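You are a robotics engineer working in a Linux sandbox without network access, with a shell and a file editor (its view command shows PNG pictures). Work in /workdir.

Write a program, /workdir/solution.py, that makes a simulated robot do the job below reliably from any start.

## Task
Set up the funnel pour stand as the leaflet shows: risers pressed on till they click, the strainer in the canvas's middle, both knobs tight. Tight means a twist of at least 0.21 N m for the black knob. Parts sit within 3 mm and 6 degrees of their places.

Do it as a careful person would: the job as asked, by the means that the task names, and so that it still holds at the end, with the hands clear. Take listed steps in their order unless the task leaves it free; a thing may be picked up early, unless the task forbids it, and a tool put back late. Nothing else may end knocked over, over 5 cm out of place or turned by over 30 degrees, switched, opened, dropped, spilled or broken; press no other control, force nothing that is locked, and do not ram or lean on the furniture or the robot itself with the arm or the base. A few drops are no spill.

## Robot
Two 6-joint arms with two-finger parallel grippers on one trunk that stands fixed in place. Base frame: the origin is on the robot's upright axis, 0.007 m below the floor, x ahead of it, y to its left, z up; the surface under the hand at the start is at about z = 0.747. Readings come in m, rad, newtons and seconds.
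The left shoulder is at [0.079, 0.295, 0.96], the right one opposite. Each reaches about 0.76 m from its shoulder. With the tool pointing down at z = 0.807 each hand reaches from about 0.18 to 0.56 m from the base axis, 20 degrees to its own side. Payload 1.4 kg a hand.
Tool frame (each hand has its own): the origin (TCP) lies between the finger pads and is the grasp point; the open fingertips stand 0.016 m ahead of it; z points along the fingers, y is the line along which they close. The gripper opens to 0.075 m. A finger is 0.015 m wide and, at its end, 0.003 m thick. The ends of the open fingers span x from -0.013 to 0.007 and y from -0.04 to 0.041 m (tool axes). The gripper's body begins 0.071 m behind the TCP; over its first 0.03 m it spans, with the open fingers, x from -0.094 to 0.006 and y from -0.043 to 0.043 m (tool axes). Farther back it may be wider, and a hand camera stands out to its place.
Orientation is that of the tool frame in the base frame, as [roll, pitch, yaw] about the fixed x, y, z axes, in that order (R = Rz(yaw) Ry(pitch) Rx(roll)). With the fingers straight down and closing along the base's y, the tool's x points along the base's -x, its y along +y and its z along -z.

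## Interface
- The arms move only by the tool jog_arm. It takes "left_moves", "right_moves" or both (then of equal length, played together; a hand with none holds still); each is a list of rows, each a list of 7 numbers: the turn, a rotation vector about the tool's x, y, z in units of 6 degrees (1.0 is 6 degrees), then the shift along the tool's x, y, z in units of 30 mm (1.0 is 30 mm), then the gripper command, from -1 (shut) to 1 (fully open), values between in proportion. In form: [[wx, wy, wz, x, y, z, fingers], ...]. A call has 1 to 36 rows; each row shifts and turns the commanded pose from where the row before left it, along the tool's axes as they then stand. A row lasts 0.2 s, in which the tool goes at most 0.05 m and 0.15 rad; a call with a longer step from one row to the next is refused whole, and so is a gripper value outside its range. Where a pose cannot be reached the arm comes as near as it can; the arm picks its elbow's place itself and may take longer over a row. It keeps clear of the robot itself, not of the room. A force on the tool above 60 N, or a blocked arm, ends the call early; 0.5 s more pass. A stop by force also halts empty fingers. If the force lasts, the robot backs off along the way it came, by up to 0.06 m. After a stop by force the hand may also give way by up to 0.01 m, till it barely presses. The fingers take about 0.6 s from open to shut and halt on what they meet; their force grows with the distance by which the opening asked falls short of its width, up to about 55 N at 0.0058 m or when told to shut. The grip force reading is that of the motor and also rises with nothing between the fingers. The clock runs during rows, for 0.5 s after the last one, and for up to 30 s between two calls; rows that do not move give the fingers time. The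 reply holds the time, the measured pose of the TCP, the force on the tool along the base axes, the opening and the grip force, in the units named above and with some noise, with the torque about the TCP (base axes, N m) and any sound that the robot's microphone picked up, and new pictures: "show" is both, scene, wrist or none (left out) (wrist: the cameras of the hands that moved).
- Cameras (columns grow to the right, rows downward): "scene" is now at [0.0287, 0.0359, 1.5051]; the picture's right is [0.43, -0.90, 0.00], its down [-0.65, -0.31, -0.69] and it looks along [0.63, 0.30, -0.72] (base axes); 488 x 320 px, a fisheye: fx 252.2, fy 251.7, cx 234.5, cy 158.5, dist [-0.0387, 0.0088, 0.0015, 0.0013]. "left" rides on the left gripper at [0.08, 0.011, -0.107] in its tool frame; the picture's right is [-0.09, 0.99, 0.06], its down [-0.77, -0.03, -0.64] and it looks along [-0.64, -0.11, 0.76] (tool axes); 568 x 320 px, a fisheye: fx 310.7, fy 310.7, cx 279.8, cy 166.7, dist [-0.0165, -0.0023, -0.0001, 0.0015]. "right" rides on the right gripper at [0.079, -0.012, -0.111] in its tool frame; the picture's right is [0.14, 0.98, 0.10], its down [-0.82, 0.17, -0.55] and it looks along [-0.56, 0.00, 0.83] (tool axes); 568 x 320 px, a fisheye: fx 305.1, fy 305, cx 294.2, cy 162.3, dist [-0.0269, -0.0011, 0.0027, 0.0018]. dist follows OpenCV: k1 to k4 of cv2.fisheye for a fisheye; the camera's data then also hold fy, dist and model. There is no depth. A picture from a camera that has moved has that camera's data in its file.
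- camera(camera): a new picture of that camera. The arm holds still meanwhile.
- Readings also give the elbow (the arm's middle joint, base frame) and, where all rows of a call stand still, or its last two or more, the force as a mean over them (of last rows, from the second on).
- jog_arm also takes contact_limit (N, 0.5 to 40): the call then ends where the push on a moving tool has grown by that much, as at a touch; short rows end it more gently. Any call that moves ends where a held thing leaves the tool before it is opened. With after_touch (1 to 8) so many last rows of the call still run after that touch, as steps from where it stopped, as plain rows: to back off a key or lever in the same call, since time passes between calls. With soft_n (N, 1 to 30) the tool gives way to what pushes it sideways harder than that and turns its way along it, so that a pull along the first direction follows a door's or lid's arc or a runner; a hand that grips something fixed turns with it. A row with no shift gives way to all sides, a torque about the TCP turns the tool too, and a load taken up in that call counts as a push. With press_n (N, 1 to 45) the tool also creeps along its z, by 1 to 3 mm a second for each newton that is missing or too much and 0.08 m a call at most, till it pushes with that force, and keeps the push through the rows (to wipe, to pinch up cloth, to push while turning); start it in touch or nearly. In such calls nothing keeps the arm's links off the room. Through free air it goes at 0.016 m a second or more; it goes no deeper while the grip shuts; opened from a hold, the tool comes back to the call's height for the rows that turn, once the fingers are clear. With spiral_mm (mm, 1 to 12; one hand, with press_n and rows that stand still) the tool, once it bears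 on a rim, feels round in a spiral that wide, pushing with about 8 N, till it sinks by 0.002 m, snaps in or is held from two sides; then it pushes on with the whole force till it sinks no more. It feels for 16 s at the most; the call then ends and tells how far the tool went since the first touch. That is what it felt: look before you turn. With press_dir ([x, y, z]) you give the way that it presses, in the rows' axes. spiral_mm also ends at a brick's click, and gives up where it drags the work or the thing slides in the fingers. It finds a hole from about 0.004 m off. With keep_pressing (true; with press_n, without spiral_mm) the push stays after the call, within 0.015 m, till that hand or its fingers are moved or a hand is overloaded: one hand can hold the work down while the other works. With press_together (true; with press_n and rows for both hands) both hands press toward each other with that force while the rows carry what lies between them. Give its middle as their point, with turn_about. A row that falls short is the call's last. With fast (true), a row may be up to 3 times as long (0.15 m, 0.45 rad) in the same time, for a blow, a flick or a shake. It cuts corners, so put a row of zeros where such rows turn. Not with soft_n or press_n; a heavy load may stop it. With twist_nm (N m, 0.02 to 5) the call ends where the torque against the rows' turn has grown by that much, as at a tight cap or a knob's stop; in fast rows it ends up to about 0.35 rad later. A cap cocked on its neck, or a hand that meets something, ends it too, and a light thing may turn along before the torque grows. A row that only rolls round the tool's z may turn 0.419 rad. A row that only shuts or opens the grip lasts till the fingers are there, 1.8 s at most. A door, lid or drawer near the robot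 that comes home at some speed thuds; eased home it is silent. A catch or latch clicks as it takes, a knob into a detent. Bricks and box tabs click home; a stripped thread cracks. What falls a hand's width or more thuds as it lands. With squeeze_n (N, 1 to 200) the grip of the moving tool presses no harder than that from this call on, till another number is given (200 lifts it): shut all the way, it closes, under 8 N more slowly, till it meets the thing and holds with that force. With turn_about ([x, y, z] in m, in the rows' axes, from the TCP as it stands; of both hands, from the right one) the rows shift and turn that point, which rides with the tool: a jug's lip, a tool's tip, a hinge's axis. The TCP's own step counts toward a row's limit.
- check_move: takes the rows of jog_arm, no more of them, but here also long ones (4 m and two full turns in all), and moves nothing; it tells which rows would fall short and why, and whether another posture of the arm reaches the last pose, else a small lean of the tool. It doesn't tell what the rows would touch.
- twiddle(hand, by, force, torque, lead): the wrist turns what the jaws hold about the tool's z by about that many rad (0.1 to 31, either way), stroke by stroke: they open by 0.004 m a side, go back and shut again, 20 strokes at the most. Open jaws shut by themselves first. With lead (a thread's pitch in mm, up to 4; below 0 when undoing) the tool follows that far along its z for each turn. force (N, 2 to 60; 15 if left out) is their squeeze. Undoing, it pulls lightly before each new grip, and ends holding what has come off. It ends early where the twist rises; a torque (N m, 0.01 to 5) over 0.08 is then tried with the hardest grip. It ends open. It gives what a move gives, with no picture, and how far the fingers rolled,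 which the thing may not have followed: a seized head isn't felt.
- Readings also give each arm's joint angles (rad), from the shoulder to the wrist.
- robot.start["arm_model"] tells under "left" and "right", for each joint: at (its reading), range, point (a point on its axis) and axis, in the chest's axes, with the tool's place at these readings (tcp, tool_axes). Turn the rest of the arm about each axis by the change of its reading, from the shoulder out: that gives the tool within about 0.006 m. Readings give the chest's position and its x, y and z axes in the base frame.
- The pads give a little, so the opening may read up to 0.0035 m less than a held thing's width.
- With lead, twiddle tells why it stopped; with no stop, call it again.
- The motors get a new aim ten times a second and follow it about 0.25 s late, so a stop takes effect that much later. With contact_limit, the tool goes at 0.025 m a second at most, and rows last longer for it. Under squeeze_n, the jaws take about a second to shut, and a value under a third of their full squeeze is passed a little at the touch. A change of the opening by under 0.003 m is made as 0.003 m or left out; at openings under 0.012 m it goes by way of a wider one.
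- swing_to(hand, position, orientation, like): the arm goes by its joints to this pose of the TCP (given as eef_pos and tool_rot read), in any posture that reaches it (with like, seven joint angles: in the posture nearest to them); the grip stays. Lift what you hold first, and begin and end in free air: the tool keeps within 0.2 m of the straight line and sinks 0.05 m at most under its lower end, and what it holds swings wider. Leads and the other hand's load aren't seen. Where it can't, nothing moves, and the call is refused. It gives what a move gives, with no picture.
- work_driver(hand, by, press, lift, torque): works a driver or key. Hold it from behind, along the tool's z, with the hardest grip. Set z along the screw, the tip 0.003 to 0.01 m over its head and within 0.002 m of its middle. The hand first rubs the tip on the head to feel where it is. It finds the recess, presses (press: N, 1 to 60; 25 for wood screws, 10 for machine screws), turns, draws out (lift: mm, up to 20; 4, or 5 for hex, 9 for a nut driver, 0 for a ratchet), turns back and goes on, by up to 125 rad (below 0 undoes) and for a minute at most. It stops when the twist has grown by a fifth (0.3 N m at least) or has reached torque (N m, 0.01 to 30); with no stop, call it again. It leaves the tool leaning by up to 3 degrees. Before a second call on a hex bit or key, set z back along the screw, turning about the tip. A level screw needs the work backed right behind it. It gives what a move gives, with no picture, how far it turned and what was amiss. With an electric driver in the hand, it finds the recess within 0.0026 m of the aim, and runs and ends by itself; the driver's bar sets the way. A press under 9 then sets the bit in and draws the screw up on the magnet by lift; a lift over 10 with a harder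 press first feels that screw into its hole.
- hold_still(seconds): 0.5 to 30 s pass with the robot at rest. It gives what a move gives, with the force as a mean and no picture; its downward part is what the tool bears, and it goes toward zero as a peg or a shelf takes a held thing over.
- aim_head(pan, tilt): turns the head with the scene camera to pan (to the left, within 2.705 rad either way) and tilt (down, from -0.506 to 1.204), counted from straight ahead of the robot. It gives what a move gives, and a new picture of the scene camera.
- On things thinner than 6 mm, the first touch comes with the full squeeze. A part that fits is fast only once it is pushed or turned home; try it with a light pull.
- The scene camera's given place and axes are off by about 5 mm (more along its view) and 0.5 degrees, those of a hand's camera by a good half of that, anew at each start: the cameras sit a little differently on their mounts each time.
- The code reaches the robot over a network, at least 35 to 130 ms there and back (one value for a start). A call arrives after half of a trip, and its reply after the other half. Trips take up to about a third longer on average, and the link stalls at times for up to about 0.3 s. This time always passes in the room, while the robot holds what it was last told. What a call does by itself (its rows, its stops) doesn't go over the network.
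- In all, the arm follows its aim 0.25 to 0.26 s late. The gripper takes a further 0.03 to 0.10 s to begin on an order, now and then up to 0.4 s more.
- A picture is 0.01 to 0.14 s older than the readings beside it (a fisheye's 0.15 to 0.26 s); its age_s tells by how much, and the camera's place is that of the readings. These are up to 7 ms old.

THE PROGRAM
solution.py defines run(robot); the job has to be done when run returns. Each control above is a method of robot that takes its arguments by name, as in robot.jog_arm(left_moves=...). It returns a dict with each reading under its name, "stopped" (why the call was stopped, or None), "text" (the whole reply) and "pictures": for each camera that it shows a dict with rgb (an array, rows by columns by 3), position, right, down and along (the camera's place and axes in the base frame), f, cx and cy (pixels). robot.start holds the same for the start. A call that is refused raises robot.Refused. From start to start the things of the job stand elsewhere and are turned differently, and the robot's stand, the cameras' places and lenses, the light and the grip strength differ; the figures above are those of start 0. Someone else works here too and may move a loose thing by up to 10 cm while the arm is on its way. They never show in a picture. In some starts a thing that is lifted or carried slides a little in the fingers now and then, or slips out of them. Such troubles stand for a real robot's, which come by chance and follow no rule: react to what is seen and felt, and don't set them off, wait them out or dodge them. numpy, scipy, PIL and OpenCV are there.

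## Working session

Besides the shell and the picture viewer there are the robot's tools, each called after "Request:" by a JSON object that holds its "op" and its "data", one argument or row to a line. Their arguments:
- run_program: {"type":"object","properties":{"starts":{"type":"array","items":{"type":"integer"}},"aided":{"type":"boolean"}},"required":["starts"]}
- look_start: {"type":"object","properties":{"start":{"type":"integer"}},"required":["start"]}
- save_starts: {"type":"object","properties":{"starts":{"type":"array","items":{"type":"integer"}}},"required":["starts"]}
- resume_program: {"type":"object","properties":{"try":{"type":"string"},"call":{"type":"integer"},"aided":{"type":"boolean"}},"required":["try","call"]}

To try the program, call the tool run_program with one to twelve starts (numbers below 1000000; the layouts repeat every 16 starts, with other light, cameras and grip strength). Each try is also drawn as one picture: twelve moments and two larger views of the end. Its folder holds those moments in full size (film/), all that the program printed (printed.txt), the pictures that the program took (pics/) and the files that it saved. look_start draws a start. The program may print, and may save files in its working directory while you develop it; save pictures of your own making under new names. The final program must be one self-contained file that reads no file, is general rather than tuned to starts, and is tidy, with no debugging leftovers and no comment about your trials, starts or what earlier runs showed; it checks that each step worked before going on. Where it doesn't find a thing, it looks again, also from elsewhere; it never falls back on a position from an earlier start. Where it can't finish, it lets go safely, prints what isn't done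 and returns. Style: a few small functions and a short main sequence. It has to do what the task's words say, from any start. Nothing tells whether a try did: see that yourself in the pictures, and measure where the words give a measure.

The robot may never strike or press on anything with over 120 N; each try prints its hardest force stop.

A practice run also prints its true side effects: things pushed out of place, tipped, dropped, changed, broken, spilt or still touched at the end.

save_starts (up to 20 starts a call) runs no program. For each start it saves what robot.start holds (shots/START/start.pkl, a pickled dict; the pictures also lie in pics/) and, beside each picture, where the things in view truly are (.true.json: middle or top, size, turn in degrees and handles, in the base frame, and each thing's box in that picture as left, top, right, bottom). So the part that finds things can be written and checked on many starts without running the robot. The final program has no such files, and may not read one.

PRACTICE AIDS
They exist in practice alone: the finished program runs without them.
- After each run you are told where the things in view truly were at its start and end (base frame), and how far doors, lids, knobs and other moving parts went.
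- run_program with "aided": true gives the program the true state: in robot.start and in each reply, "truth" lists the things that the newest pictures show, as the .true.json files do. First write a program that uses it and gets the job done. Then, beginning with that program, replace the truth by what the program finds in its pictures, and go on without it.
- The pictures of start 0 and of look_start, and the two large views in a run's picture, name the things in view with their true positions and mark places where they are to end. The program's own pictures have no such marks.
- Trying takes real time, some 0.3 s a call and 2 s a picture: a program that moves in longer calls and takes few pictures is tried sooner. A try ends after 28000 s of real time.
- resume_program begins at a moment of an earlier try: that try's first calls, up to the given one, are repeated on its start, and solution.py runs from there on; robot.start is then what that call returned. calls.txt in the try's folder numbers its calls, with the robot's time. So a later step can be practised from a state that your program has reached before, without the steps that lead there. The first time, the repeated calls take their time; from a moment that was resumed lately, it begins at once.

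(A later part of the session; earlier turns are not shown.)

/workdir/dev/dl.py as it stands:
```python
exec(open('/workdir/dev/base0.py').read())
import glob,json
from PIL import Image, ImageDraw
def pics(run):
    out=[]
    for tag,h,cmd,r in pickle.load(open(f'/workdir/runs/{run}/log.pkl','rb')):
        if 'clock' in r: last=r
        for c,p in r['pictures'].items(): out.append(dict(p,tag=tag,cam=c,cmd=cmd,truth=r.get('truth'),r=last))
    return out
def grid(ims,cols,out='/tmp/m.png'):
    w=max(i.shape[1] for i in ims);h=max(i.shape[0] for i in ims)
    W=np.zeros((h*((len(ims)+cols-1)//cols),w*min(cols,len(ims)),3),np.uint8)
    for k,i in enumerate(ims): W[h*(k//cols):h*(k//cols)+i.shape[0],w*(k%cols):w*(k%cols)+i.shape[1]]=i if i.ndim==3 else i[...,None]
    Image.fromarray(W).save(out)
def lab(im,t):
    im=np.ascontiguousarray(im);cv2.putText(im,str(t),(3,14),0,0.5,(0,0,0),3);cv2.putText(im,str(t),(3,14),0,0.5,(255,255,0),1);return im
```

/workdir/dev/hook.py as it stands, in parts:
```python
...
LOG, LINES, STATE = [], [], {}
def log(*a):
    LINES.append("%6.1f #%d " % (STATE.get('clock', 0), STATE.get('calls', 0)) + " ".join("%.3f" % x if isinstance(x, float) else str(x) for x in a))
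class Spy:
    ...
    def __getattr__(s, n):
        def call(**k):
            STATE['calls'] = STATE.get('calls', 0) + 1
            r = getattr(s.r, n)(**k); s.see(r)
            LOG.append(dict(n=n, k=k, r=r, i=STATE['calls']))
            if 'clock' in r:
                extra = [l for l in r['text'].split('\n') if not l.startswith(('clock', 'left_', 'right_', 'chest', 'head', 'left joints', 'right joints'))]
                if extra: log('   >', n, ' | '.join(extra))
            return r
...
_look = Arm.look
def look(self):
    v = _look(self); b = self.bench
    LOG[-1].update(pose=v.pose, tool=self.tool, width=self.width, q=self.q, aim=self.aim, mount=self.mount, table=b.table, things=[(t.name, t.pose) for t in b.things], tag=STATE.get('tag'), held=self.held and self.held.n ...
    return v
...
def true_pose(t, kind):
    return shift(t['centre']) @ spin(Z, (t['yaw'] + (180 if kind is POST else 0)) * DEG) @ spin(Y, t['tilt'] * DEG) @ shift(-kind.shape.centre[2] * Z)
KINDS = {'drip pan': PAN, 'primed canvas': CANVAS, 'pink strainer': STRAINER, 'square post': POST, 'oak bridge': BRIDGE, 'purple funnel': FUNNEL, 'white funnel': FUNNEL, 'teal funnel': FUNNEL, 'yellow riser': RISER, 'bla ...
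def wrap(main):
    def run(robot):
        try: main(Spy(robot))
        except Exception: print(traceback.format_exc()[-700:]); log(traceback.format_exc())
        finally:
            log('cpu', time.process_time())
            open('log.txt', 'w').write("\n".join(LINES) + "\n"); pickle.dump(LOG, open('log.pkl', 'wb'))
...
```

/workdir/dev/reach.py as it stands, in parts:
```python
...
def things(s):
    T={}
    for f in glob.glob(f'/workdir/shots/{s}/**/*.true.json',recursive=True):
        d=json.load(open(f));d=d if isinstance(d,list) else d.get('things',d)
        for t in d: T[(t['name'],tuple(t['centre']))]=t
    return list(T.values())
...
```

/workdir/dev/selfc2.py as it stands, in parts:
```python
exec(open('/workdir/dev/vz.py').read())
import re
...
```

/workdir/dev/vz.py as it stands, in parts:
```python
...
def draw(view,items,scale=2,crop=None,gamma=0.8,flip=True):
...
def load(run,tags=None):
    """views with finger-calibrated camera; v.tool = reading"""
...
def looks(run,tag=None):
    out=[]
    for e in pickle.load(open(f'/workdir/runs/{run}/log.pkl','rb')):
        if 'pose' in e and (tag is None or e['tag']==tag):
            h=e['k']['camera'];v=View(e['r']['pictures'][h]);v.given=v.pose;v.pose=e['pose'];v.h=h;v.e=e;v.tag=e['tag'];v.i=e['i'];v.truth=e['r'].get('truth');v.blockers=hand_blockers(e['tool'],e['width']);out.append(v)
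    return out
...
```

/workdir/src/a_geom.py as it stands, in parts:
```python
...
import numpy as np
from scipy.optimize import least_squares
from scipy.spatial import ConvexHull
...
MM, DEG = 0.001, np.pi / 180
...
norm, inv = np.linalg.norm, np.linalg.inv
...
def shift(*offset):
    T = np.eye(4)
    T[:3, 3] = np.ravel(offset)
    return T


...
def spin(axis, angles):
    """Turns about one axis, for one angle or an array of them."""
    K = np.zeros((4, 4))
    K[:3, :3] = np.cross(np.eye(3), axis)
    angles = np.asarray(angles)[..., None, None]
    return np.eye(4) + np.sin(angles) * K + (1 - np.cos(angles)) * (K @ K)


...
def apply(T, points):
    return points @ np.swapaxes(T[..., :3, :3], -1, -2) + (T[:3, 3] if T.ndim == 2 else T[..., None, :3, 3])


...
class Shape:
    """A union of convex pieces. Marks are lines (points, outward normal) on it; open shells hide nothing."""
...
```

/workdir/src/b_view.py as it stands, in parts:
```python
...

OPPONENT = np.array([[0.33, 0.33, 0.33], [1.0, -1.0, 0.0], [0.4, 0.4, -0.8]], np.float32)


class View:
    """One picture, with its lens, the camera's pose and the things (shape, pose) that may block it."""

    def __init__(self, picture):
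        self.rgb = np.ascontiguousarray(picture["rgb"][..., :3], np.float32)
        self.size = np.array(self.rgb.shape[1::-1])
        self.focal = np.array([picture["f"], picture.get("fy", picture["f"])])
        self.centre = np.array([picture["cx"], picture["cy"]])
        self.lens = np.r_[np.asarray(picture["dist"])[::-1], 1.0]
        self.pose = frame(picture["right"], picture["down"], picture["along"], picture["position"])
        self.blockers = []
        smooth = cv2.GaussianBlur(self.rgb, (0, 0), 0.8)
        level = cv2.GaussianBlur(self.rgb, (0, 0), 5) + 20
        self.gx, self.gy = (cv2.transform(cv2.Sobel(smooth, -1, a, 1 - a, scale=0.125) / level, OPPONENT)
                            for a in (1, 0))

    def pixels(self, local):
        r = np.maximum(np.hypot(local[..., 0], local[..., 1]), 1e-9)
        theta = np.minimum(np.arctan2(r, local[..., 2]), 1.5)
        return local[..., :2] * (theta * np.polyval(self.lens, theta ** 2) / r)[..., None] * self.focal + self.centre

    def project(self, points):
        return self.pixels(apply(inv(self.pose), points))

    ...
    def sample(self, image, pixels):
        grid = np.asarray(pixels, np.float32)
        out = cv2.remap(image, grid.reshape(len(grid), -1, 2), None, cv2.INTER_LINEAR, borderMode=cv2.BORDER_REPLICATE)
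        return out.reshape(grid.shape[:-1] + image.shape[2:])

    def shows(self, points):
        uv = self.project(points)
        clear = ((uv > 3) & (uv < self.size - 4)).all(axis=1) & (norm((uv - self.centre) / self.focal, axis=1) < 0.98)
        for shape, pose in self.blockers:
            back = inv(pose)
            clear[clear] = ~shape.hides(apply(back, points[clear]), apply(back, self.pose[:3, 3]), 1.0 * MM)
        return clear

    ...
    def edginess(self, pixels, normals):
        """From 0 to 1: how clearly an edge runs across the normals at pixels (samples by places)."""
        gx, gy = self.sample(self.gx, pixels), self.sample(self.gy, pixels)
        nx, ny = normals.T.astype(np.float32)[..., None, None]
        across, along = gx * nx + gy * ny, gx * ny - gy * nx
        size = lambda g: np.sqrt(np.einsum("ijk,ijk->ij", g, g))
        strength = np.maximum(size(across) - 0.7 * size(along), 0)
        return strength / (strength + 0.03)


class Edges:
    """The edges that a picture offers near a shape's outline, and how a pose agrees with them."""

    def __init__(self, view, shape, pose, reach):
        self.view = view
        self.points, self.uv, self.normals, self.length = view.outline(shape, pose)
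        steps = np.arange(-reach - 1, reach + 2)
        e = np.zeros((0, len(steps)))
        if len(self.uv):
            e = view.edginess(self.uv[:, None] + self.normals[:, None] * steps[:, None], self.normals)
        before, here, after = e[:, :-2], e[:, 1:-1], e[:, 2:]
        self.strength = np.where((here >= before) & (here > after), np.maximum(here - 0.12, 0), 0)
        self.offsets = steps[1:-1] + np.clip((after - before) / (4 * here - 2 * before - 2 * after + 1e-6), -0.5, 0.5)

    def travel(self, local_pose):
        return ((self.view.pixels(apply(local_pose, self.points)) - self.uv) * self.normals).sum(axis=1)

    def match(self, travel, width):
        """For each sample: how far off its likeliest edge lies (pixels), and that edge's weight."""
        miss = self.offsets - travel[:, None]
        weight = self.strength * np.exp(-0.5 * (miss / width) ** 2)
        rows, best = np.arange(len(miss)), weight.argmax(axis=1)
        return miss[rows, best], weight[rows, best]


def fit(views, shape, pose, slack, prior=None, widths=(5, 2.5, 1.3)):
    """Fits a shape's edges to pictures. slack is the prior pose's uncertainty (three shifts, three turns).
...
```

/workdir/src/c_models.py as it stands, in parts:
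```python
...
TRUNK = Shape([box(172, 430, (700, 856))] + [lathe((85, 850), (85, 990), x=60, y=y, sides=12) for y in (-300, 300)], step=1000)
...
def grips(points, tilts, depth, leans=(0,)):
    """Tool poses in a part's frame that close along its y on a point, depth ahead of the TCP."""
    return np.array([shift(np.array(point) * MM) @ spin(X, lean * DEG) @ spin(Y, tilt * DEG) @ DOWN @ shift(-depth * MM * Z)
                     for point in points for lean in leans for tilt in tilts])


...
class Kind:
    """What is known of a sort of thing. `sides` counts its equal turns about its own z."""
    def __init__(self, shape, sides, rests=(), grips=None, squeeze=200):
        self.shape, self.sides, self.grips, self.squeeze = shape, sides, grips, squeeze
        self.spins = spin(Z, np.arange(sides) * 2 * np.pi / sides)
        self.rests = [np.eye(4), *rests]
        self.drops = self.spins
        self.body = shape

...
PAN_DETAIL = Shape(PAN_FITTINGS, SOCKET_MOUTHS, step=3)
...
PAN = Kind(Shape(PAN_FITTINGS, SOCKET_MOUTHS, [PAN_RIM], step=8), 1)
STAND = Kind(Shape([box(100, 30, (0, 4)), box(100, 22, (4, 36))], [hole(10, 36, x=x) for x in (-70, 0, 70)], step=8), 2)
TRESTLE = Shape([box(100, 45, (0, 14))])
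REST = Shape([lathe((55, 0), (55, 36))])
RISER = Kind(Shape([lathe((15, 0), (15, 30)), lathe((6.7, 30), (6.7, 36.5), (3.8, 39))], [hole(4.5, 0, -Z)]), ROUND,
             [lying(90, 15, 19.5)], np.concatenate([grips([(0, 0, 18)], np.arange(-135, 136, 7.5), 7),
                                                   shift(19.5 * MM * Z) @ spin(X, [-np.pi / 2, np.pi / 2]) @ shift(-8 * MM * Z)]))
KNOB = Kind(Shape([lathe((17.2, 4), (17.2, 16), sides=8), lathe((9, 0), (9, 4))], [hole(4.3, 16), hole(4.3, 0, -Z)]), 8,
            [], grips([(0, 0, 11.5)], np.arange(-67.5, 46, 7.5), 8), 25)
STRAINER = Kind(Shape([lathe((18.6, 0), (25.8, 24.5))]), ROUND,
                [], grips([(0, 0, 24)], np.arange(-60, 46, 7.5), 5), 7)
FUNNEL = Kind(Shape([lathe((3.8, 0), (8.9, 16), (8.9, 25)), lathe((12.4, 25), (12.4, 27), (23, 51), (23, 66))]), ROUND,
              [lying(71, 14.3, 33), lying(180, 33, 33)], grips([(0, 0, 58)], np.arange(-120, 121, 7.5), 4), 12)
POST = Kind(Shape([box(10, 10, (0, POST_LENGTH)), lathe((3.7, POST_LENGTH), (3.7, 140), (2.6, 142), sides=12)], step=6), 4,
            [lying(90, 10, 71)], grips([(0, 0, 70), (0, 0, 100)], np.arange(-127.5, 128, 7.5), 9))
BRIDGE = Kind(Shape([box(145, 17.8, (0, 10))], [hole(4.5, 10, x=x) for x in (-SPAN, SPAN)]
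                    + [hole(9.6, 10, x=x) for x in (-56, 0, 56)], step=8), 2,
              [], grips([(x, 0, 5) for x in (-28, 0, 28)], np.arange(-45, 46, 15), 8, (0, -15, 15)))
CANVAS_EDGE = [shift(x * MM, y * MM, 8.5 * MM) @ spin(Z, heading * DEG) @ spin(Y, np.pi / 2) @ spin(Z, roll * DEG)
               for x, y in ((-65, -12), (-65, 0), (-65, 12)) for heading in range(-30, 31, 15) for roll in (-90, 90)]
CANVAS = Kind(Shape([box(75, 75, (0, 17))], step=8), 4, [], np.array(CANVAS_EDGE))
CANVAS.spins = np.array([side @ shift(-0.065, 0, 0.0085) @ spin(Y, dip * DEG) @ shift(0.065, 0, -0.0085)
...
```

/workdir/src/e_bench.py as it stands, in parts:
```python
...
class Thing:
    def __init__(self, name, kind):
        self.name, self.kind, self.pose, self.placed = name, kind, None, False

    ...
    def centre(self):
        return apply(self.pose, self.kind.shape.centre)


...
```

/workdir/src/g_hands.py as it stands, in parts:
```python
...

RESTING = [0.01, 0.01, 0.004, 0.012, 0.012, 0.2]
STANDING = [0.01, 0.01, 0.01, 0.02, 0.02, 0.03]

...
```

```bash
cd /workdir && for s in 1 3 13; do echo == $s; grep -v "^ *File\|^  *[~a-z]\|Traceback" runs/019_start$s/log.txt | tr -s ' ' | cut -c1-170 | (if [ $s = 1 ]; then cat; else grep -v "sight\|touch"; fi); done
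```

```text
== 1
 17.2 #6 sight right 0.572 [ 15.73 13.28 6.41 42.74 -148.91 83.36]
 25.1 #8 sight right 0.573 [-1.88 -1.99 -1.64 5.94 -8.5 -2.5 ]
 27.7 #10 sight right 0.587 [ -2.82 -2.32 3.51 -27.08 -9.23 -2.06]
 35.8 #12 sight right 0.553 [ 0.34 0.25 1.01 -5.66 -11.07 -1.87]
 40.1 #14 sight right 0.575 [ -0.69 -1.45 -0.7 -17.08 -7.15 -1.99]
 50.8 #17 sight left 0.586 [ 2.37 11.46 -5.33 48.91 62.98 26.46]
 58.7 #19 sight left 0.537 [ 2.43 3.61 -2.95 32.23 3.27 1.73]
 61.5 #21 sight left 0.514 [-1.12 -0.75 -4.31 14.59 -0.6 -9.96]
 69.0 #23 sight left 0.281 [-55.02 -28.57 -23.56 52.95 197.52 60.38]
 73.4 #25 sight left 0.408 [-63.81 -31.32 3.74 20.22 228.13 34.82]
 77.2 #27 sight left 0.246 [-50.16 -32.17 -2.04 -15.73 134.84 -83.79]
 82.6 #29 sight left 0.164 [ -36.92 -34.41 -8.81 -59.65 126.25 -157.96]
 90.0 #31 sight left 0.131 [-27.42 -29.44 -8.18 -56.79 167.16 5.42]
 90.0 #31 calibrated [ 0.28 0.03 -0.01 0.76 -0.45 0.2 0.27 -1.53 -0.37 -1.74 -1.83 0.25 0.27 -0.83 0.22 0.14 1.15 0.29 0.31 1.46 -0.3 -0.26] 0.591 [ 0.45 -0.01 0.74]
 90.0 #31 SNAP calibrated
 103.3 #34 TRUE yellow riser [342.07 199.19 15.34] tilt 91
 103.3 #34 plan yellow riser take [0.59 inf] put [0. 2.48] total 14.423 spot 73 arm 0 grip 38 0.588 [ 0.63 0.31 -0.71] [ 0.13 -0.22 -0.97] [ 0.62 -0.3 0.76]
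 112.3 #36 refit yellow riser 0.557 [ 1.28 -3.58 -3.76 2.38 1.08 -7.27]
 115.7 #39 refit yellow riser 0.516 [ 0.52 1.82 1.86 1.97 0.95 27.75]
 120.0 #42 at grasp [-3.67 -2.73 3.12 -1.58 14.62 -6.2 ]
 121.5 #43 gripped 0.039 0.038
 128.1 #46 hold 0.587 [ 0.2 -19.29 9.81] [-85.01 -35.07 -34.44]
 131.2 #48 touch [-5.69 -1.37 2.44 -8.14 23.11 4.56] [ -9.02 4.42 -5.32 -4.09 -13.51 -12.29]
 132.6 #49 touch [ 2.01 0.59 2.69 3.33 -8.29 4.85] [ -8.69 32.03 -17.1 -3.12 -10.81 14.06]
 134.0 #50 touch [ 3.25 0.89 2.04 4.58 -14.82 4.76] [ -8.51 40.74 -27.17 26.77 12.04 18.84]
 139.6 #55 TRUE yellow riser [317.45 151.4 15.34] tilt 91
 139.6 #55 plan yellow riser take [0.22 inf] put [0. 2.48] total 8.219 spot 52 arm 0 grip 25 0.442 [ 0.31 -0.54 -0.78] [ 0. 0.61 -0.79] [ 0.42 -0.36 0.76]
 150.4 #57 refit yellow riser 0.246 [ -4.84 6.15 -1.89 1.43 0.55 -47.22]
 STATE['tag'] = 'pick'; pick(arm, th, grasp)
<run_path>.Trouble: the yellow riser isn't where it was seen

 150.4 #57 cpu 13.238
== 3
 81.2 #27 calibrated [-1.03 -0.06 -0.31 -1.64 1.03 1.17 0.15 2.09 0.28 1.24 2.6 0.01 0.51 0.43 -0.32 0.54 -0.44 0.91 0.31 -1.22 0.07 -0.09] 1.920 [0.41 0.06 0.74]
 81.2 #27 SNAP calibrated
 90.3 #30 TRUE yellow riser [ 243.22 -137.06 15.34] tilt 91
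 90.3 #30 plan yellow riser take [0.01 0.08] put [0. 0.] total 13.224 spot 42 arm 0 grip 38 0.028 [ 0.01 -0.01 -1. ] [ 0. 0. -1.] [ 0.42 -0.32 0.76]
 99.6 #32 refit yellow riser 0.601 [ 1.37 -1.05 3.31 3.29 2.65 -1.38]
 102.7 #35 refit yellow riser 0.589 [-0.23 0.29 -0.82 2.17 2.63 -3.11]
 107.0 #38 at grasp [-0.49 0.43 0.17 1.02 5.88 0.78]
 108.0 #39 gripped 0.039 0.038
 113.8 #42 hold 0.613 [ -1.04 -19.5 7.83] [-69.13 -69.44 -69.84]
 128.9 #53 TRUE yellow riser [384.18 -3.11 15.34] tilt 91
 128.9 #53 plan yellow riser take [ 0. inf] put [0. 0.] total 10.488 spot 13 arm 0 grip 8 0.660 [-0.25 0.12 -0.96] [ 0.21 -0.77 -0.61] [ 0.5 -0.28 0.77]
 136.5 #55 refit yellow riser 0.279 [ 4.92 4.05 2.19 1.16 1.08 -88.88]
 STATE['tag'] = 'pick'; pick(arm, th, grasp)
<run_path>.Trouble: the yellow riser isn't where it was seen

 136.5 #55 cpu 12.632
== 13
 69.7 #25 calibrated [-0.1 0.53 -0.19 0.09 -0.33 0.27 0.5 -0.33 -0.99 -0.15 -0.05 -0.4 0.14 0.25 -0.14 1.02 -0.06 1.15 -1.36 0.19 -0.3 0.12] 0.628 [0.45 0.03 0.73]
 69.7 #25 SNAP calibrated
 78.6 #28 TRUE yellow riser [-304.26 69.95 15.34] tilt 91
 78.6 #28 plan yellow riser take [0. 0.46] put [0. 0.] total 8.234 spot 13 arm 0 grip 10 0.286 [ 0.08 -0.51 -0.86] [ 0.68 0.18 -0.71] [ 0.4 -0.2 0.76]
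 88.9 #30 refit yellow riser 0.654 [-0.03 -3.08 -4.2 2.48 -0.14 16.4 ]
 91.8 #33 refit yellow riser 0.636 [-0.13 -0.08 -0.2 4.04 0.32 2.16]
 96.1 #36 at grasp [-1.97 -0.17 0.7 -5.86 5.28 5.46]
 97.5 #37 gripped 0.030 0.029
 104.0 #40 hold 0.646 [15.98 -0.02 15.08] [ -0.11 -120.15 -0.16]
 119.5 #50 TRUE yellow riser [-230. 54. -0.5] tilt 0
 119.5 #50 plan yellow riser take [0. 0.27] put [0. 0.] total 0.000 spot 0 arm 0 grip 18 0.000 [ 0. -0. -1.] [-0. 0. -1.] [0.41 0.07 0.77]
 126.5 #52 refit yellow riser 0.608 [-0.12 -2.46 -1.45 -2.12 2.93 72.5 ]
 129.4 #55 refit yellow riser 0.581 [ 0.31 -0.86 -1.99 0.37 1.6 24.69]
 133.6 #58 at grasp [-2.36 -1.38 -2.1 -0.15 8.15 0.11]
 135.1 #59 gripped 0.030 0.029
 136.8 #60 SNAP holding
 144.4 #62 hold 0.628 [ 0.08 0.13 22.64] [ 127.18 -127.15 0.43]
 144.4 #62 refit pan 0.569 [ 0.53 0.86 1.34 4.05 -1.16 5.86]
 144.4 #62 line [ -0.12 0.5 41.94 -3.47 4.17 -13.65]
 147.4 #65 hold 0.627 [ 0.64 0.23 21.81] [ 127.09 -127.09 0.73]
 147.4 #65 refit pan 0.590 [-0.76 0.09 -1.22 2.09 10.66 2.13]
 147.4 #65 line [-0.61 -0.6 21.28 -3.43 -5.63 4.71]
 150.3 #68 hold 0.624 [ 0.68 0.25 21.83] [ 127.03 -127.04 0.57]
 150.3 #68 refit pan 0.601 [-0.08 -0.2 -0.02 -0. 4.37 -0.23]
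 150.3 #68 line [-0.15 1.06 13.94 -5.25 -7.84 0.82]
 157.5 #74 hold 0.606 [ 0.61 0.21 21.8 ] [ 127.18 -127.22 0.67]
 158.7 #76 hold 0.597 [ 0.54 0.2 21.85] [-127.23 127.28 -0.64]
 158.7 #76 push 5 [ 0.01 -1.21 5.34 0.43 4.33 1.49] TRUE yellow riser [41.72 42.2 15.5 ] tilt 1
 159.9 #78 hold 0.616 [ 0.28 0.23 21.99] [-127.21 127.3 -1. ]
 159.9 #78 push 10 [-2.24 0.9 -1.13 0.76 7.5 1.45] TRUE yellow riser [42.72 42.2 9.5 ] tilt 1
 161.1 #80 hold 0.615 [ 0.28 0.28 21.93] [-127.21 127.33 -1.21]
 161.1 #80 push 20 [-4.14 1.11 -3.44 -2.56 11.7 6.57] TRUE yellow riser [42.72 42.2 8.5 ] tilt 1
 162.3 #81 > jog_arm heard: snap
 162.3 #82 hold 0.610 [ 0.39 0.38 21.78] [ 127.06 -127.14 0.09]
 162.3 #82 push 30 [ -7.45 -0.82 -9.99 -16.26 24.11 9.77] TRUE yellow riser [43. 42. 7.5] tilt 0
 163.6 #84 hold 0.603 [ 0.5 0.31 21.58] [ 127.18 -127.23 -0.15]
 163.6 #84 push 40 [ -8.56 -2.2 -14.19 -21.37 30.56 9.15] TRUE yellow riser [43. 42. 7.5] tilt 0
Refused: row 1 steps farther than a row can; nothing moved

 164.8 #86 cpu 7.954
```

```bash
cd /workdir && cat > dev/show.py <<'E'
"""show.py cols scale crop run:call[,call] ...   (draws the things as believed at the next look if '+' follows)"""
exec(open('/workdir/dev/vz.py').read())
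import sys
KINDS = {'drip pan': PAN, 'primed canvas': CANVAS, 'pink strainer': STRAINER, 'square post': POST, 'oak bridge': BRIDGE, 'purple funnel': FUNNEL, 'white funnel': FUNNEL, 'teal funnel': FUNNEL, 'yellow riser': RISER, 'black knob': KNOB, 'funnel stand': STAND}
ims=[];sc=float(sys.argv[2]);crop=int(sys.argv[3])
for a in sys.argv[4:]:
    run,calls=a.split(':');run=run.replace('/','_start');V={v.i:v for v in looks(run)}
    for c in calls.split(','):
        v=V[int(c.rstrip('-'))];items=[] if c[-1]=='-' else [(PAN_DETAIL if n=='drip pan' else KINDS[n].shape,p) for n,p in v.e.get('after',v.e['things']) if p is not None and n in KINDS]
        ims.append(lab(draw(v,items,sc,(apply(v.e['tool'],.025*Z),crop) if crop else None),f'{run} #{c}'))
grid(ims,int(sys.argv[1]))
E
python3 - <<'E'
p='/workdir/dev/hook.py';s=open(p).read()
s=s.replace("""            STATE['calls'] = STATE.get('calls', 0) + 1
""","""            STATE['calls'] = STATE.get('calls', 0) + 1
            if LOG and 'things' in LOG[-1]: LOG[-1]['after'] = [(t.name, t.pose) for t in STATE['bench'].things]
""").replace("v = _look(self); b = self.bench","v = _look(self); b = STATE['bench'] = self.bench").replace("print(traceback.format_exc()[-700:]); log(traceback.format_exc())","print(traceback.format_exc()[-200:]); log(' / '.join(l.strip()[20:] for l in traceback.format_exc().split('\\n') if 'File' in l), traceback.format_exc().split('\\n')[-2])")
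open(p,'w').write(s)
E
python3 dev/show.py 2 1.2 0 019/1:55,57 019/3:55 019/13:68
```

```text
(no output)
```

View /tmp/m.png

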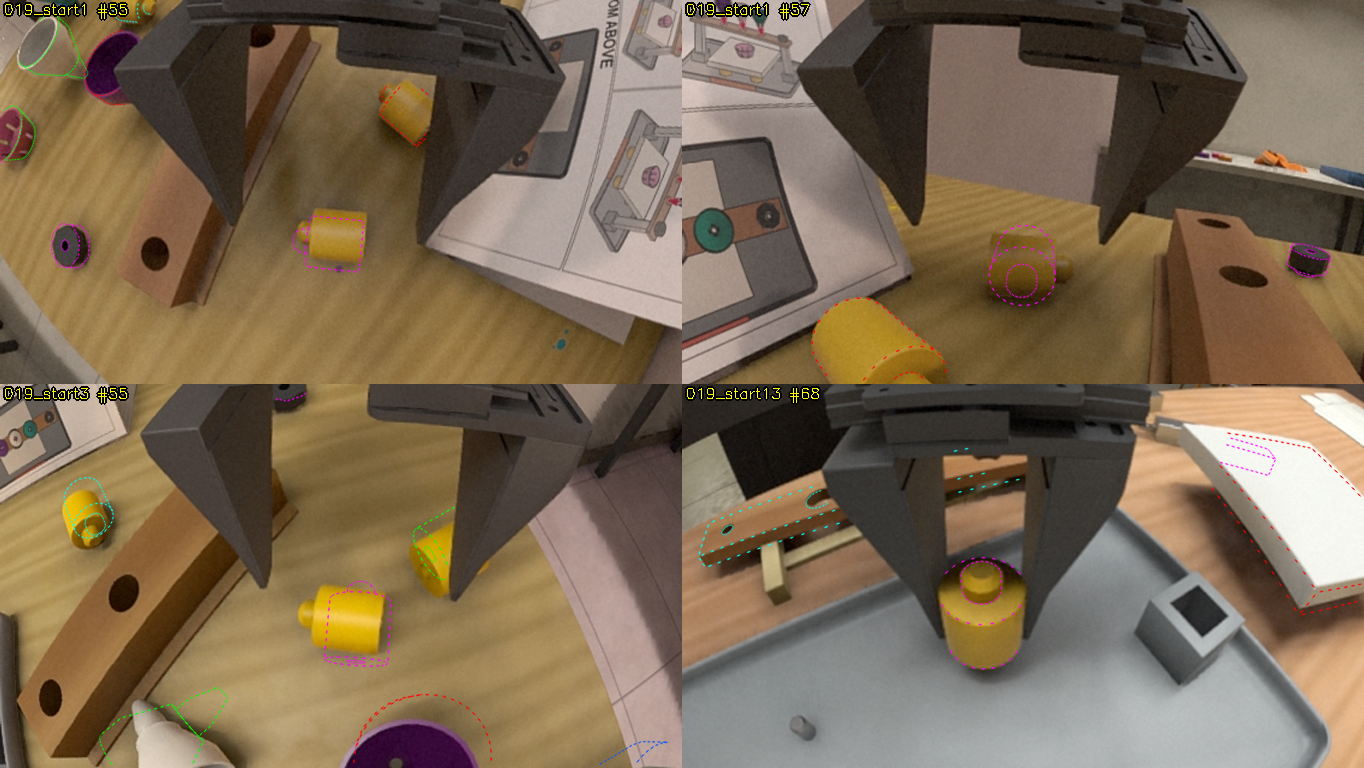

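```bash
cd /workdir && cat > dev/data.py <<'E'
__name__='x'
exec(open('/workdir/dev/reach.py').read())
import time,sys
np.set_printoptions(precision=2,suppress=True,linewidth=220)
KINDS = {'drip pan': PAN, 'primed canvas': CANVAS, 'pink strainer': STRAINER, 'square post': POST, 'oak bridge': BRIDGE, 'purple funnel': FUNNEL, 'white funnel': FUNNEL, 'teal funnel': FUNNEL, 'yellow riser': RISER, 'black knob': KNOB, 'funnel stand': STAND}
def scenes():
    C=pickle.load(open('/workdir/dev/scenes.pkl','rb')) if os.path.exists('/workdir/dev/scenes.pkl') else {}
    n=len(C)
    for f in sorted(glob.glob('/workdir/runs/*/log.pkl')):
        run=f.split('/')[-2]
        if int(run[:3])>=13 and run not in C:
            C[run]=[(e['r']['pictures']['scene'],e['r'].get('truth')) for e in pickle.load(open(f,'rb'))[:8] if e['n']=='aim_head' and e['i']<9]
    if len(C)>n: pickle.dump(C,open('/workdir/dev/scenes.pkl','wb'))
    return {int(k.split('start')[1]):v for k,v in C.items() if v}
E
cat > /tmp/s.py <<'E'
exec(open('/workdir/dev/data.py').read())
import collections
S=[(View(p),t,'s') for v in scenes().values() for p,t in v[:2]]
for s in (3,4,5,6,9,11): S+=[(v,[t for t in v.truth if t['name']==v.tag],'h') for v in looks(f'013_start{s}') if v.tag!='calib']
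for s in range(16):
    st=pickle.load(open(f'shots/{s}/start.pkl','rb'));S.append((View(st['pictures']['scene']),json.load(open(f'shots/{s}/pics/000_scene.true.json'))['things'],'s'))
C=collections.defaultdict(list)
for v,T,k in S:
    for t in T:
        if t['name'] not in KINDS: continue
        K=KINDS[t['name']];P=true_pose(t,K);pts=apply(P,K.shape.centre+(K.shape.points-K.shape.centre)*.5+(.012*Z if K is FUNNEL else 0))
        m=v.shows(pts)
        if m.mean()<.7: continue
        g=np.array(t['centre'])+np.insert(np.random.uniform(-.15,.15,(400,2)),2,0,1);g=g[v.shows(g)&(g[:,0]>.2)]
        tab=np.median(v.sample(v.rgb,v.project(g)),0);c=np.median(v.sample(v.rgb,v.project(pts[m])),0)
        C[t['name']].append((c,tab));C['table'].append((tab,tab))
im=np.full((520,1100,3),255,np.uint8)
col={'drip pan':(128,128,128),'primed canvas':(0,160,255),'pink strainer':(255,80,160),'square post':(0,0,255),'oak bridge':(255,0,0),'purple funnel':(130,0,160),'white funnel':(0,255,255),'teal funnel':(0,130,120),'yellow riser':(230,200,0),'black knob':(0,0,0),'funnel stand':(120,60,0),'table':(0,220,0)}
for n in ['table']+list(KINDS):
    A=np.array(C[n]);L=np.log(A+12);f=np.c_[L[:,0,0]-L[:,0,1],(L[:,0,0]+L[:,0,1])/2-L[:,0,2],L[:,0].max(1)-L[:,1].max(1)]
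    print(n,len(f),np.percentile(f,[15,50,85],axis=0).T.round(2).tolist())
    for a,b,l in f:
        cv2.circle(im,(int(280+a*180),int(380-b*180)),2,col[n],-1);cv2.circle(im,(int(900+l*180),int(380-b*180)),2,col[n],-1)
grid([im],1)
E
python3 /tmp/s.py
```

```text
table 602 [[0.14, 0.2, 0.26], [0.29, 0.43, 0.62], [0.0, 0.0, 0.0]]
drip pan 32 [[-0.02, 0.02, 0.08], [-0.05, 0.06, 0.08], [0.01, 0.04, 0.09]]
primed canvas 38 [[-0.01, 0.05, 0.09], [0.0, 0.06, 0.14], [0.03, 0.16, 0.28]]
pink strainer 38 [[0.54, 0.63, 0.79], [-0.01, 0.13, 0.23], [-0.09, 0.01, 0.09]]
square post 82 [[-0.0, 0.03, 0.15], [-0.0, 0.05, 0.2], [-0.19, 0.08, 0.31]]
oak bridge 38 [[0.21, 0.26, 0.33], [0.31, 0.43, 0.5], [-0.05, 0.03, 0.08]]
purple funnel 38 [[0.63, 0.87, 1.04], [-0.53, -0.3, 0.02], [-1.28, -0.97, -0.66]]
white funnel 38 [[0.06, 0.12, 0.18], [0.09, 0.21, 0.29], [-0.44, -0.2, 0.09]]
teal funnel 38 [[-1.07, -0.85, -0.42], [-0.6, -0.42, -0.1], [-1.09, -0.85, -0.57]]
yellow riser 179 [[0.15, 0.21, 0.31], [0.92, 1.31, 1.79], [0.04, 0.23, 0.4]]
black knob 80 [[0.02, 0.07, 0.19], [0.01, 0.1, 0.4], [-0.99, -0.78, -0.51]]
funnel stand 1 [[0.3, 0.3, 0.3], [0.69, 0.69, 0.69], [-0.15, -0.15, -0.15]]
```

View /tmp/m.png

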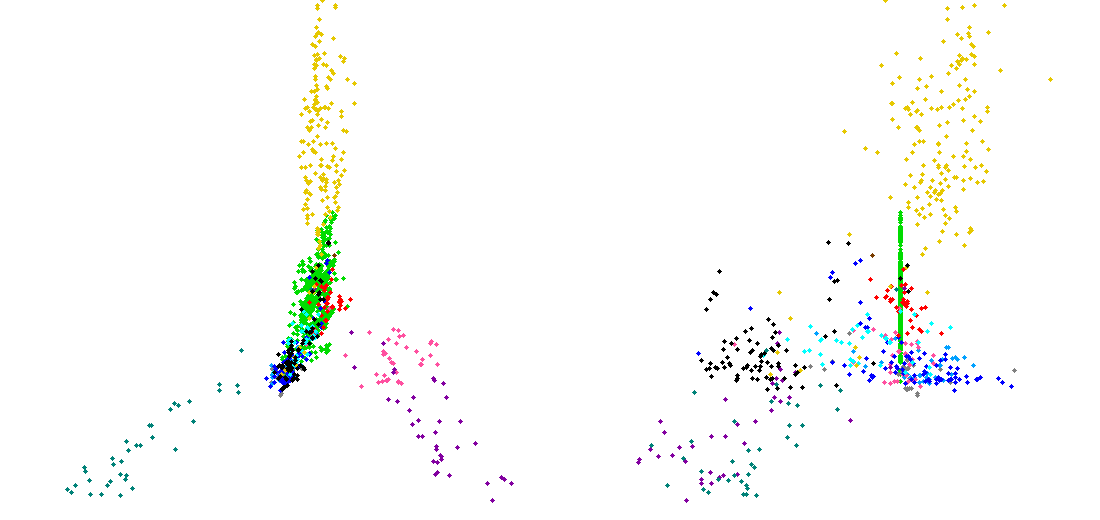

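```bash
cd /workdir && cat > /tmp/s.py <<'E'
exec(open('/workdir/dev/data.py').read())
A={}
for s in range(16):
    for t in things(s):A[s,t['name']]=t
for f in glob.glob('runs/01[039]*/log.pkl'):
    s=int(f.split('start')[1].split('/')[0])%16
    for e in pickle.load(open(f,'rb')):
        for t in e['r'].get('truth') or []:A.setdefault((s,t['name']),t)
print({n for s,n in A})
for (s,n),t in sorted(A.items()):
    if 'leaf' in n or 'instr' in n: print(s,n,t['centre'],t['size'],t['yaw'],t['tilt'],t['foot_top_z'],A[s,'drip pan']['centre'],A[s,'drip pan']['yaw'])
ims=[]
for s,tag in ((3,'oak bridge'),(9,'oak bridge'),(4,'square post'),(9,'black knob')):
    ims.append(draw(looks(f'013_start{s}',tag)[0],[],1))
grid(ims,2)
E
python3 /tmp/s.py
```

```text
{'yellow riser', 'black knob', 'pink strainer', 'primed canvas', 'white funnel', 'wooden trestle', 'funnel stand', 'square post', 'drip pan', 'teal funnel', 'leaflet', 'wooden rest', 'white box lid flap', 'purple funnel', 'oak bridge'}
5 leaflet [0.743, 0.17, 0.868] [0.42, 0.193, 0.265] -88.0 0 [0.735, 1.001] [0.45, 0.048, 0.752] -83.0
6 leaflet [0.753, 0.125, 0.871] [0.42, 0.193, 0.265] -83.0 0 [0.738, 1.004] [0.497, 0.251, 0.755] -73.0
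```

View /tmp/m.png

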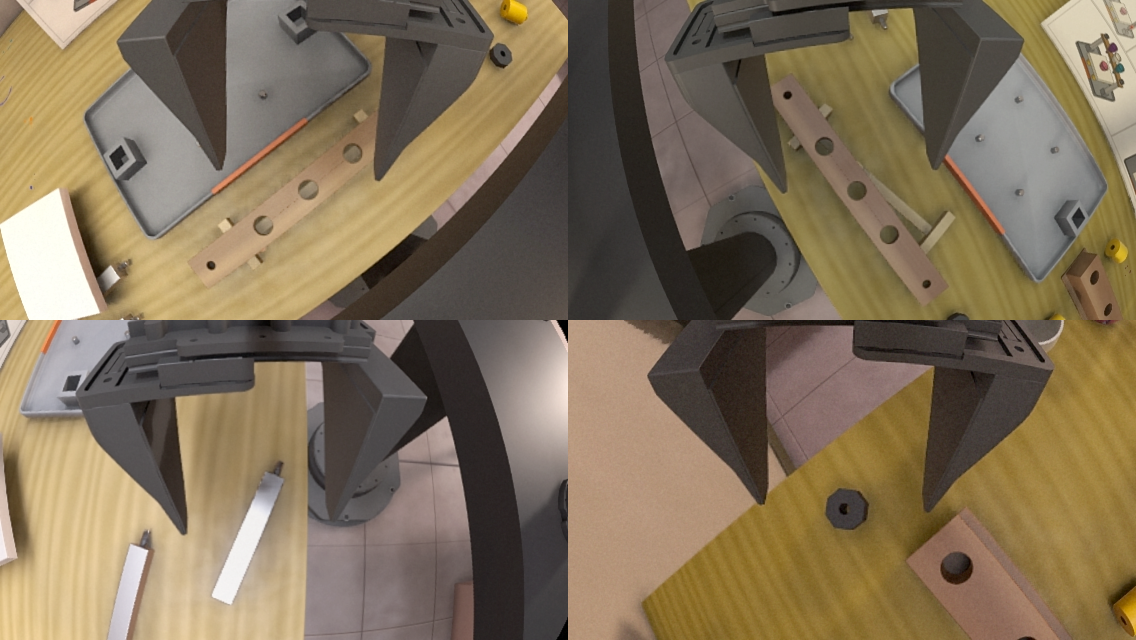

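```bash
cd /workdir && python3 - <<'E'
p='src/a_geom.py';s=open(p).read()
s=s.replace("from scipy.optimize","from scipy.ndimage import maximum_filter\nfrom scipy.optimize")
open(p,'w').write(s)
p='src/b_view.py';s=open(p).read()
s=s.replace('''

class View:''','''

def gradients(rgb):
    smooth, level = cv2.GaussianBlur(rgb, (0, 0), 0.8), cv2.GaussianBlur(rgb, (0, 0), 5) + 20
    return [cv2.transform(cv2.Sobel(smooth, -1, a, 1 - a, scale=0.125) / level, OPPONENT) for a in (1, 0)]


def edginess(gx, gy, nx, ny):
    """From 0 to 1: how clearly the gradients show an edge across a normal."""
    across, along = (np.sqrt(np.einsum("ijk,ijk->ij", g, g)) for g in (gx * nx + gy * ny, gx * ny - gy * nx))
    strength = np.maximum(across - 0.7 * along, 0)
    return strength / (strength + 0.03)


def tint(rgb):
    """Redness, yellowness and brightness, as logarithms."""
    r, g, b = np.moveaxis(np.log(rgb + 12), -1, 0)
    return np.stack([r - g, (r + g) / 2 - b, np.max([r, g, b], axis=0)], axis=-1)


class View:''')
a=s.index('        smooth = cv2.GaussianBlur(self.rgb');b=s.index('    def pixels')
s=s[:a]+'        self.gradients = gradients(self.rgb)\n\n'+s[b:]
a=s.index('        gx, gy = self.sample(self.gx');b=s.index('\n\nclass Edges')
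s=s[:a]+'        return edginess(*(self.sample(g, pixels) for g in self.gradients), *normals.T.astype(np.float32)[..., None, None])\n'+s[b:]
s=s.replace('"""From 0 to 1: how clearly an edge runs across the normals at pixels (samples by places)."""','"""Edginess across each sample\'s normal, at pixels given as samples by places."""')
s+='''

def likeness(view, points, colour, table):
    """From 0 to 1: how much the picture at these points has a colour (low and high tints) and not the table's."""
    seen = tint(view.sample(view.rgb, view.project(points)))
    relative = seen - table[2] * Z
    alike = np.exp(-0.5 * (((relative - relative.clip(*colour)) / [0.08, 0.1, 0.15]) ** 2).sum(axis=-1))
    if colour is not WOOD:
        alike *= 1 - np.exp(-0.5 * (((seen - table) / [0.08, 0.1, 0.4]) ** 2).sum(axis=-1))
    return np.where(view.shows(points.reshape(-1, 3)).reshape(alike.shape), alike, 0.1).astype(np.float32)


def sweep(view, thing, poses, span, table):
    """Slides the thing's outline at each pose over a top view of the table. Returns the best matches as (score, pose)."""
    shape, eye = thing.kind.shape, view.pose[:3, 3]
    middle = np.r_[poses[0][:2, 3], apply(poses[0], shape.points)[:, 2].mean()]
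    cell = max(0.8 * norm(middle - eye) / view.focal[0], shape.radius / 22)
    (nx, ny), rim = (np.array(span) / cell).astype(int), int(1.8 * shape.radius / cell)
    plane = middle + np.moveaxis(np.mgrid[-nx - rim:nx + rim + 1, -ny - rim:ny + rim + 1, 0:1][..., 0], 0, -1) * cell
    shown = view.shows(plane.reshape(-1, 3)).reshape(plane.shape[:2])
    gy, gx = gradients(view.sample(cv2.GaussianBlur(view.rgb, (0, 0), 0.4 * cell * view.focal[0] / norm(middle - eye)), view.project(plane)))
    edges = [np.where(shown, edginess(gx, gy, *np.float32([np.sin(a), -np.cos(a)])), 0.2) for a in np.arange(12) * np.pi / 12]
    alike, scores = likeness(view, plane, thing.colour, table), []
    for pose in poses:
        index = shape.outline(apply(inv(pose), eye))
        ends = apply(pose, shape.points[index] + np.multiply.outer([-0.5, 0.5], shape.tangents[index])) - eye
        a, b = (ends * (middle[2] - eye[2]) / ends[..., 2:] + eye - middle)[..., :2] / cell
        length = np.cumsum(norm(b - a, axis=1))
        even = np.searchsorted(length, np.linspace(0, length[-1], 64))
        places, ways = ((a + b)[even] / 2).clip(-rim, rim), np.round(np.arctan2(*(b - a)[even].T[::-1]) * 12 / np.pi).astype(int) % 12
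        inside = 0.55 * places[::4] + 0.45 * places.mean(axis=0)
        outline = sum(edges[k][i:i + 2 * nx + 1, j:j + 2 * ny + 1] for k, (i, j) in zip(ways, places.round().astype(int) + rim))
        colour = sum(alike[i:i + 2 * nx + 1, j:j + 2 * ny + 1] for i, j in inside.round().astype(int) + rim)
        scores.append(outline * np.sqrt(colour))
    scores = np.array(scores)
    peaks = np.argwhere(scores >= np.maximum(maximum_filter(scores, 7, mode="wrap"), 0.7 * scores.max()))
    peaks = peaks[np.argsort(-scores[tuple(peaks.T)])[:5]]
    return [(scores[k, i, j], shift((i - nx) * cell, (j - ny) * cell, 0) @ poses[k]) for k, i, j in peaks]


def search(view, thing, centre, span):
    """The likeliest resting pose of a thing within span (x, y) of a point on the table, and its score."""
    kind, best = thing.kind, (0.0, None)
    around = centre + np.mgrid[-1:1:15j, -1:1:15j, 0:1].reshape(3, -1).T * (np.r_[span, 0] + kind.shape.radius)
    around = around[view.shows(around)]
    if len(around) < 10:
        return best
    table = np.median(tint(view.sample(view.rgb, view.project(around))), axis=0)
    matches = []
    for rest in kind.rests:
        yaws = np.arange(48 // kind.sides if abs(rest[2, 2]) > 0.99 else 48) * np.pi / 24
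        matches += sweep(view, thing, shift(centre) @ spin(Z, yaws) @ rest, span, table)
    for _, start in sorted(matches, key=lambda match: -match[0])[:7]:
        pose, score, _ = fit([view], kind.shape, start, RESTING, widths=(3, 2, 1.3))
        inside = apply(pose, 0.55 * kind.shape.points + 0.45 * kind.shape.points.mean(axis=0))
        best = max(best, (score * np.sqrt(likeness(view, inside, thing.colour, table).mean()), pose), key=lambda found: found[0])
    return best
'''
s=s.replace("OPPONENT =","RESTING = [0.01, 0.01, 0.004, 0.012, 0.012, 0.2]  # how far a thing on the table may differ from a guess\nOPPONENT =")
open(p,'w').write(s)
p='src/g_hands.py';s=open(p).read()
s=s.replace("RESTING = [0.01, 0.01, 0.004, 0.012, 0.012, 0.2]\n","");open(p,'w').write(s)
p='src/c_models.py';s=open(p).read()
s=s.replace("TRESTLE =","LEAFLET = Kind(Shape([np.array([(x, y, z) for y in (-210, 210) for x, z in ((-67, 0), (67, 265), (67, 0))], float)], step=12), 1)\nTRESTLE =")
s=s.replace("[], grips([(x, 0, 5)","[shift(14 * MM * Z)], grips([(x, 0, 5)").replace("4, [], np.array(CANVAS_EDGE)","4, [shift(36 * MM * Z)], np.array(CANVAS_EDGE)")
s+='''
# Colours: the lowest and highest redness, yellowness and brightness against the table.
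WHITE, BLACK = ((-0.1, -0.1, -0.5), (0.16, 0.24, 2)), ((-0.1, -0.15, -3), (0.16, 0.2, -0.5))
YELLOW, WOOD = ((0.05, 1.0, -0.6), (0.4, 4, 2)), ((0.1, 0.2, -0.6), (0.5, 0.9, 0.5))
PINK, PURPLE = ((0.45, -0.2, -0.5), (1.1, 0.3, 1)), ((0.6, -1.2, -3), (2.0, -0.15, -0.2))
TEAL = (-2.5, -1.2, -3), (-0.5, -0.1, 0.2)
KIT = [("leaflet", LEAFLET, WHITE), ("drip pan", PAN, WHITE), ("canvas", CANVAS, WHITE), ("bridge", BRIDGE, WOOD),
       ("funnel stand", STAND, WOOD), ("strainer", STRAINER, PINK), ("purple funnel", FUNNEL, PURPLE),
       ("teal funnel", FUNNEL, TEAL), *[("riser", RISER, YELLOW)] * 4, *[("post", POST, WHITE)] * 2,
       ("white funnel", FUNNEL, WHITE), *[("knob", KNOB, BLACK)] * 2]
'''
open(p,'w').write(s)
p='src/e_bench.py';s=open(p).read()
s=s.replace('''    def __init__(self, name, kind):
        self.name, self.kind, self.pose, self.placed = name, kind, None, False''','''    def __init__(self, name, kind, colour):
        self.name, self.kind, self.colour, self.pose, self.placed = name, kind, colour, None, False''')
open(p,'w').write(s)
E
cat > dev/det.py <<'E'
exec(open('/workdir/dev/data.py').read())
S=scenes();ims=[]
for s in map(int,sys.argv[1:]):
    V=[View(p) for p,t in S[s][:2]];T=[t for p,tt in S[s] for t in tt or []];things=[Thing(*k) for k in KIT];o=f'{s}:';t0=time.time()
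    for th in things:
        R=[]
        for v,y in zip(V,(.25,-.25)):
            v.blockers=[(TRUNK,shift(-.012*X))]+[(t.kind.body,t.pose) for t in things if t.pose is not None]
            R.append(search(v,th,np.array([.78,y/2,.74]),(.15,.15)) if th.kind is LEAFLET else search(v,th,np.array([.49,y,.74]),(.32,.3)))
        sc,th.pose=max(R,key=lambda r:r[0])
        d=[norm(th.centre[:2]-t['centre'][:2]) for t in T if th.name in t['name']]
        o+=f' {th.name[:3]} {sc*100:.0f}/'+('%.0f'%(min(d)*1e3) if d else '-')
    print(o,'%.0fs'%(time.time()-t0),flush=True)
    for v in V: v.blockers=[]
    pickle.dump(lab(draw(V[1],[(t.kind.shape,t.pose) for t in things],1.5)[50:450,:560],s),open(f'/tmp/det{s}.pkl','wb'))
E
cat > dev/par.sh <<'E'
#!/bin/bash
cd /workdir; export OMP_NUM_THREADS=1; f=$1; shift; echo $@ | xargs -n $(( ($# + 1) / 2 )) -P 2 python3 dev/$f.py 2>&1
E
chmod +x dev/par.sh; dev/par.sh det 1 3 4 5 6 9 11 13
```

```text
6: lea 42/- dri 53/5 can 56/4 bri 51/8 fun 46/- str 57/1 pur 39/4 tea 38/2 ris 49/6 ris 46/3 ris 45/5 ris 43/12 pos 47/1 pos 46/2 whi 50/6 kno 45/4 kno 35/4 17s
1: lea 48/- dri 53/10 can 55/9 bri 54/9 fun 42/- str 52/8 pur 35/10 tea 42/8 ris 40/7 ris 40/13 ris 37/13 ris 29/5 pos 57/8 pos 49/635 whi 36/8 kno 41/8 kno 36/6 17s
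9: lea 44/- dri 54/16 can 59/20 bri 56/16 fun 46/- str 52/13 pur 39/14 tea 41/14 ris 53/13 ris 51/26 ris 47/22 ris 39/19 pos 50/19 pos 44/22 whi 42/63 kno 45/16 kno 25/19 16s
3: lea 38/- dri 56/5 can 57/5 bri 49/9 fun 51/- str 57/3 pur 46/3 tea 44/3 ris 47/6 ris 46/2 ris 46/2 ris 46/9 pos 53/5 pos 31/510 whi 53/5 kno 47/1 kno 41/3 16s
11: lea 52/- dri 54/12 can 58/13 bri 49/5 fun 45/- str 51/17 pur 40/43 tea 39/13 ris 49/4 ris 48/12 ris 46/12 ris 43/10 pos 51/13 pos 47/12 whi 28/44 kno 47/12 kno 46/15 17s
4: lea 52/- dri 55/11 can 54/14 bri 43/5 fun 46/- str 54/11 pur 40/11 tea 52/52 ris 53/9 ris 49/6 ris 42/9 ris 41/13 pos 51/8 pos 49/21 whi 48/6 kno 46/11 kno 45/11 18s
13: lea 44/- dri 56/10 can 56/8 bri 49/4 fun 52/- str 53/13 pur 47/12 tea 36/8 ris 39/11 ris 32/12 ris 34/11 ris 25/12 pos 55/9 pos 53/7 whi 40/13 kno 49/13 kno 49/11 17s
5: lea 37/- dri 57/2 can 51/26 bri 55/8 fun 51/- str 56/1 pur 43/2 tea 46/6 ris 48/5 ris 46/2 ris 46/3 ris 45/2 pos 53/5 pos 51/5 whi 42/4 kno 49/2 kno 34/3 17s
```

```bash
cd /workdir && python3 -c "
exec(open('dev/dl.py').read())
grid([pickle.load(open(f'/tmp/det{s}.pkl','rb')) for s in (1,3,4,9,11,13)],3)"
```

```text
(no output)
```

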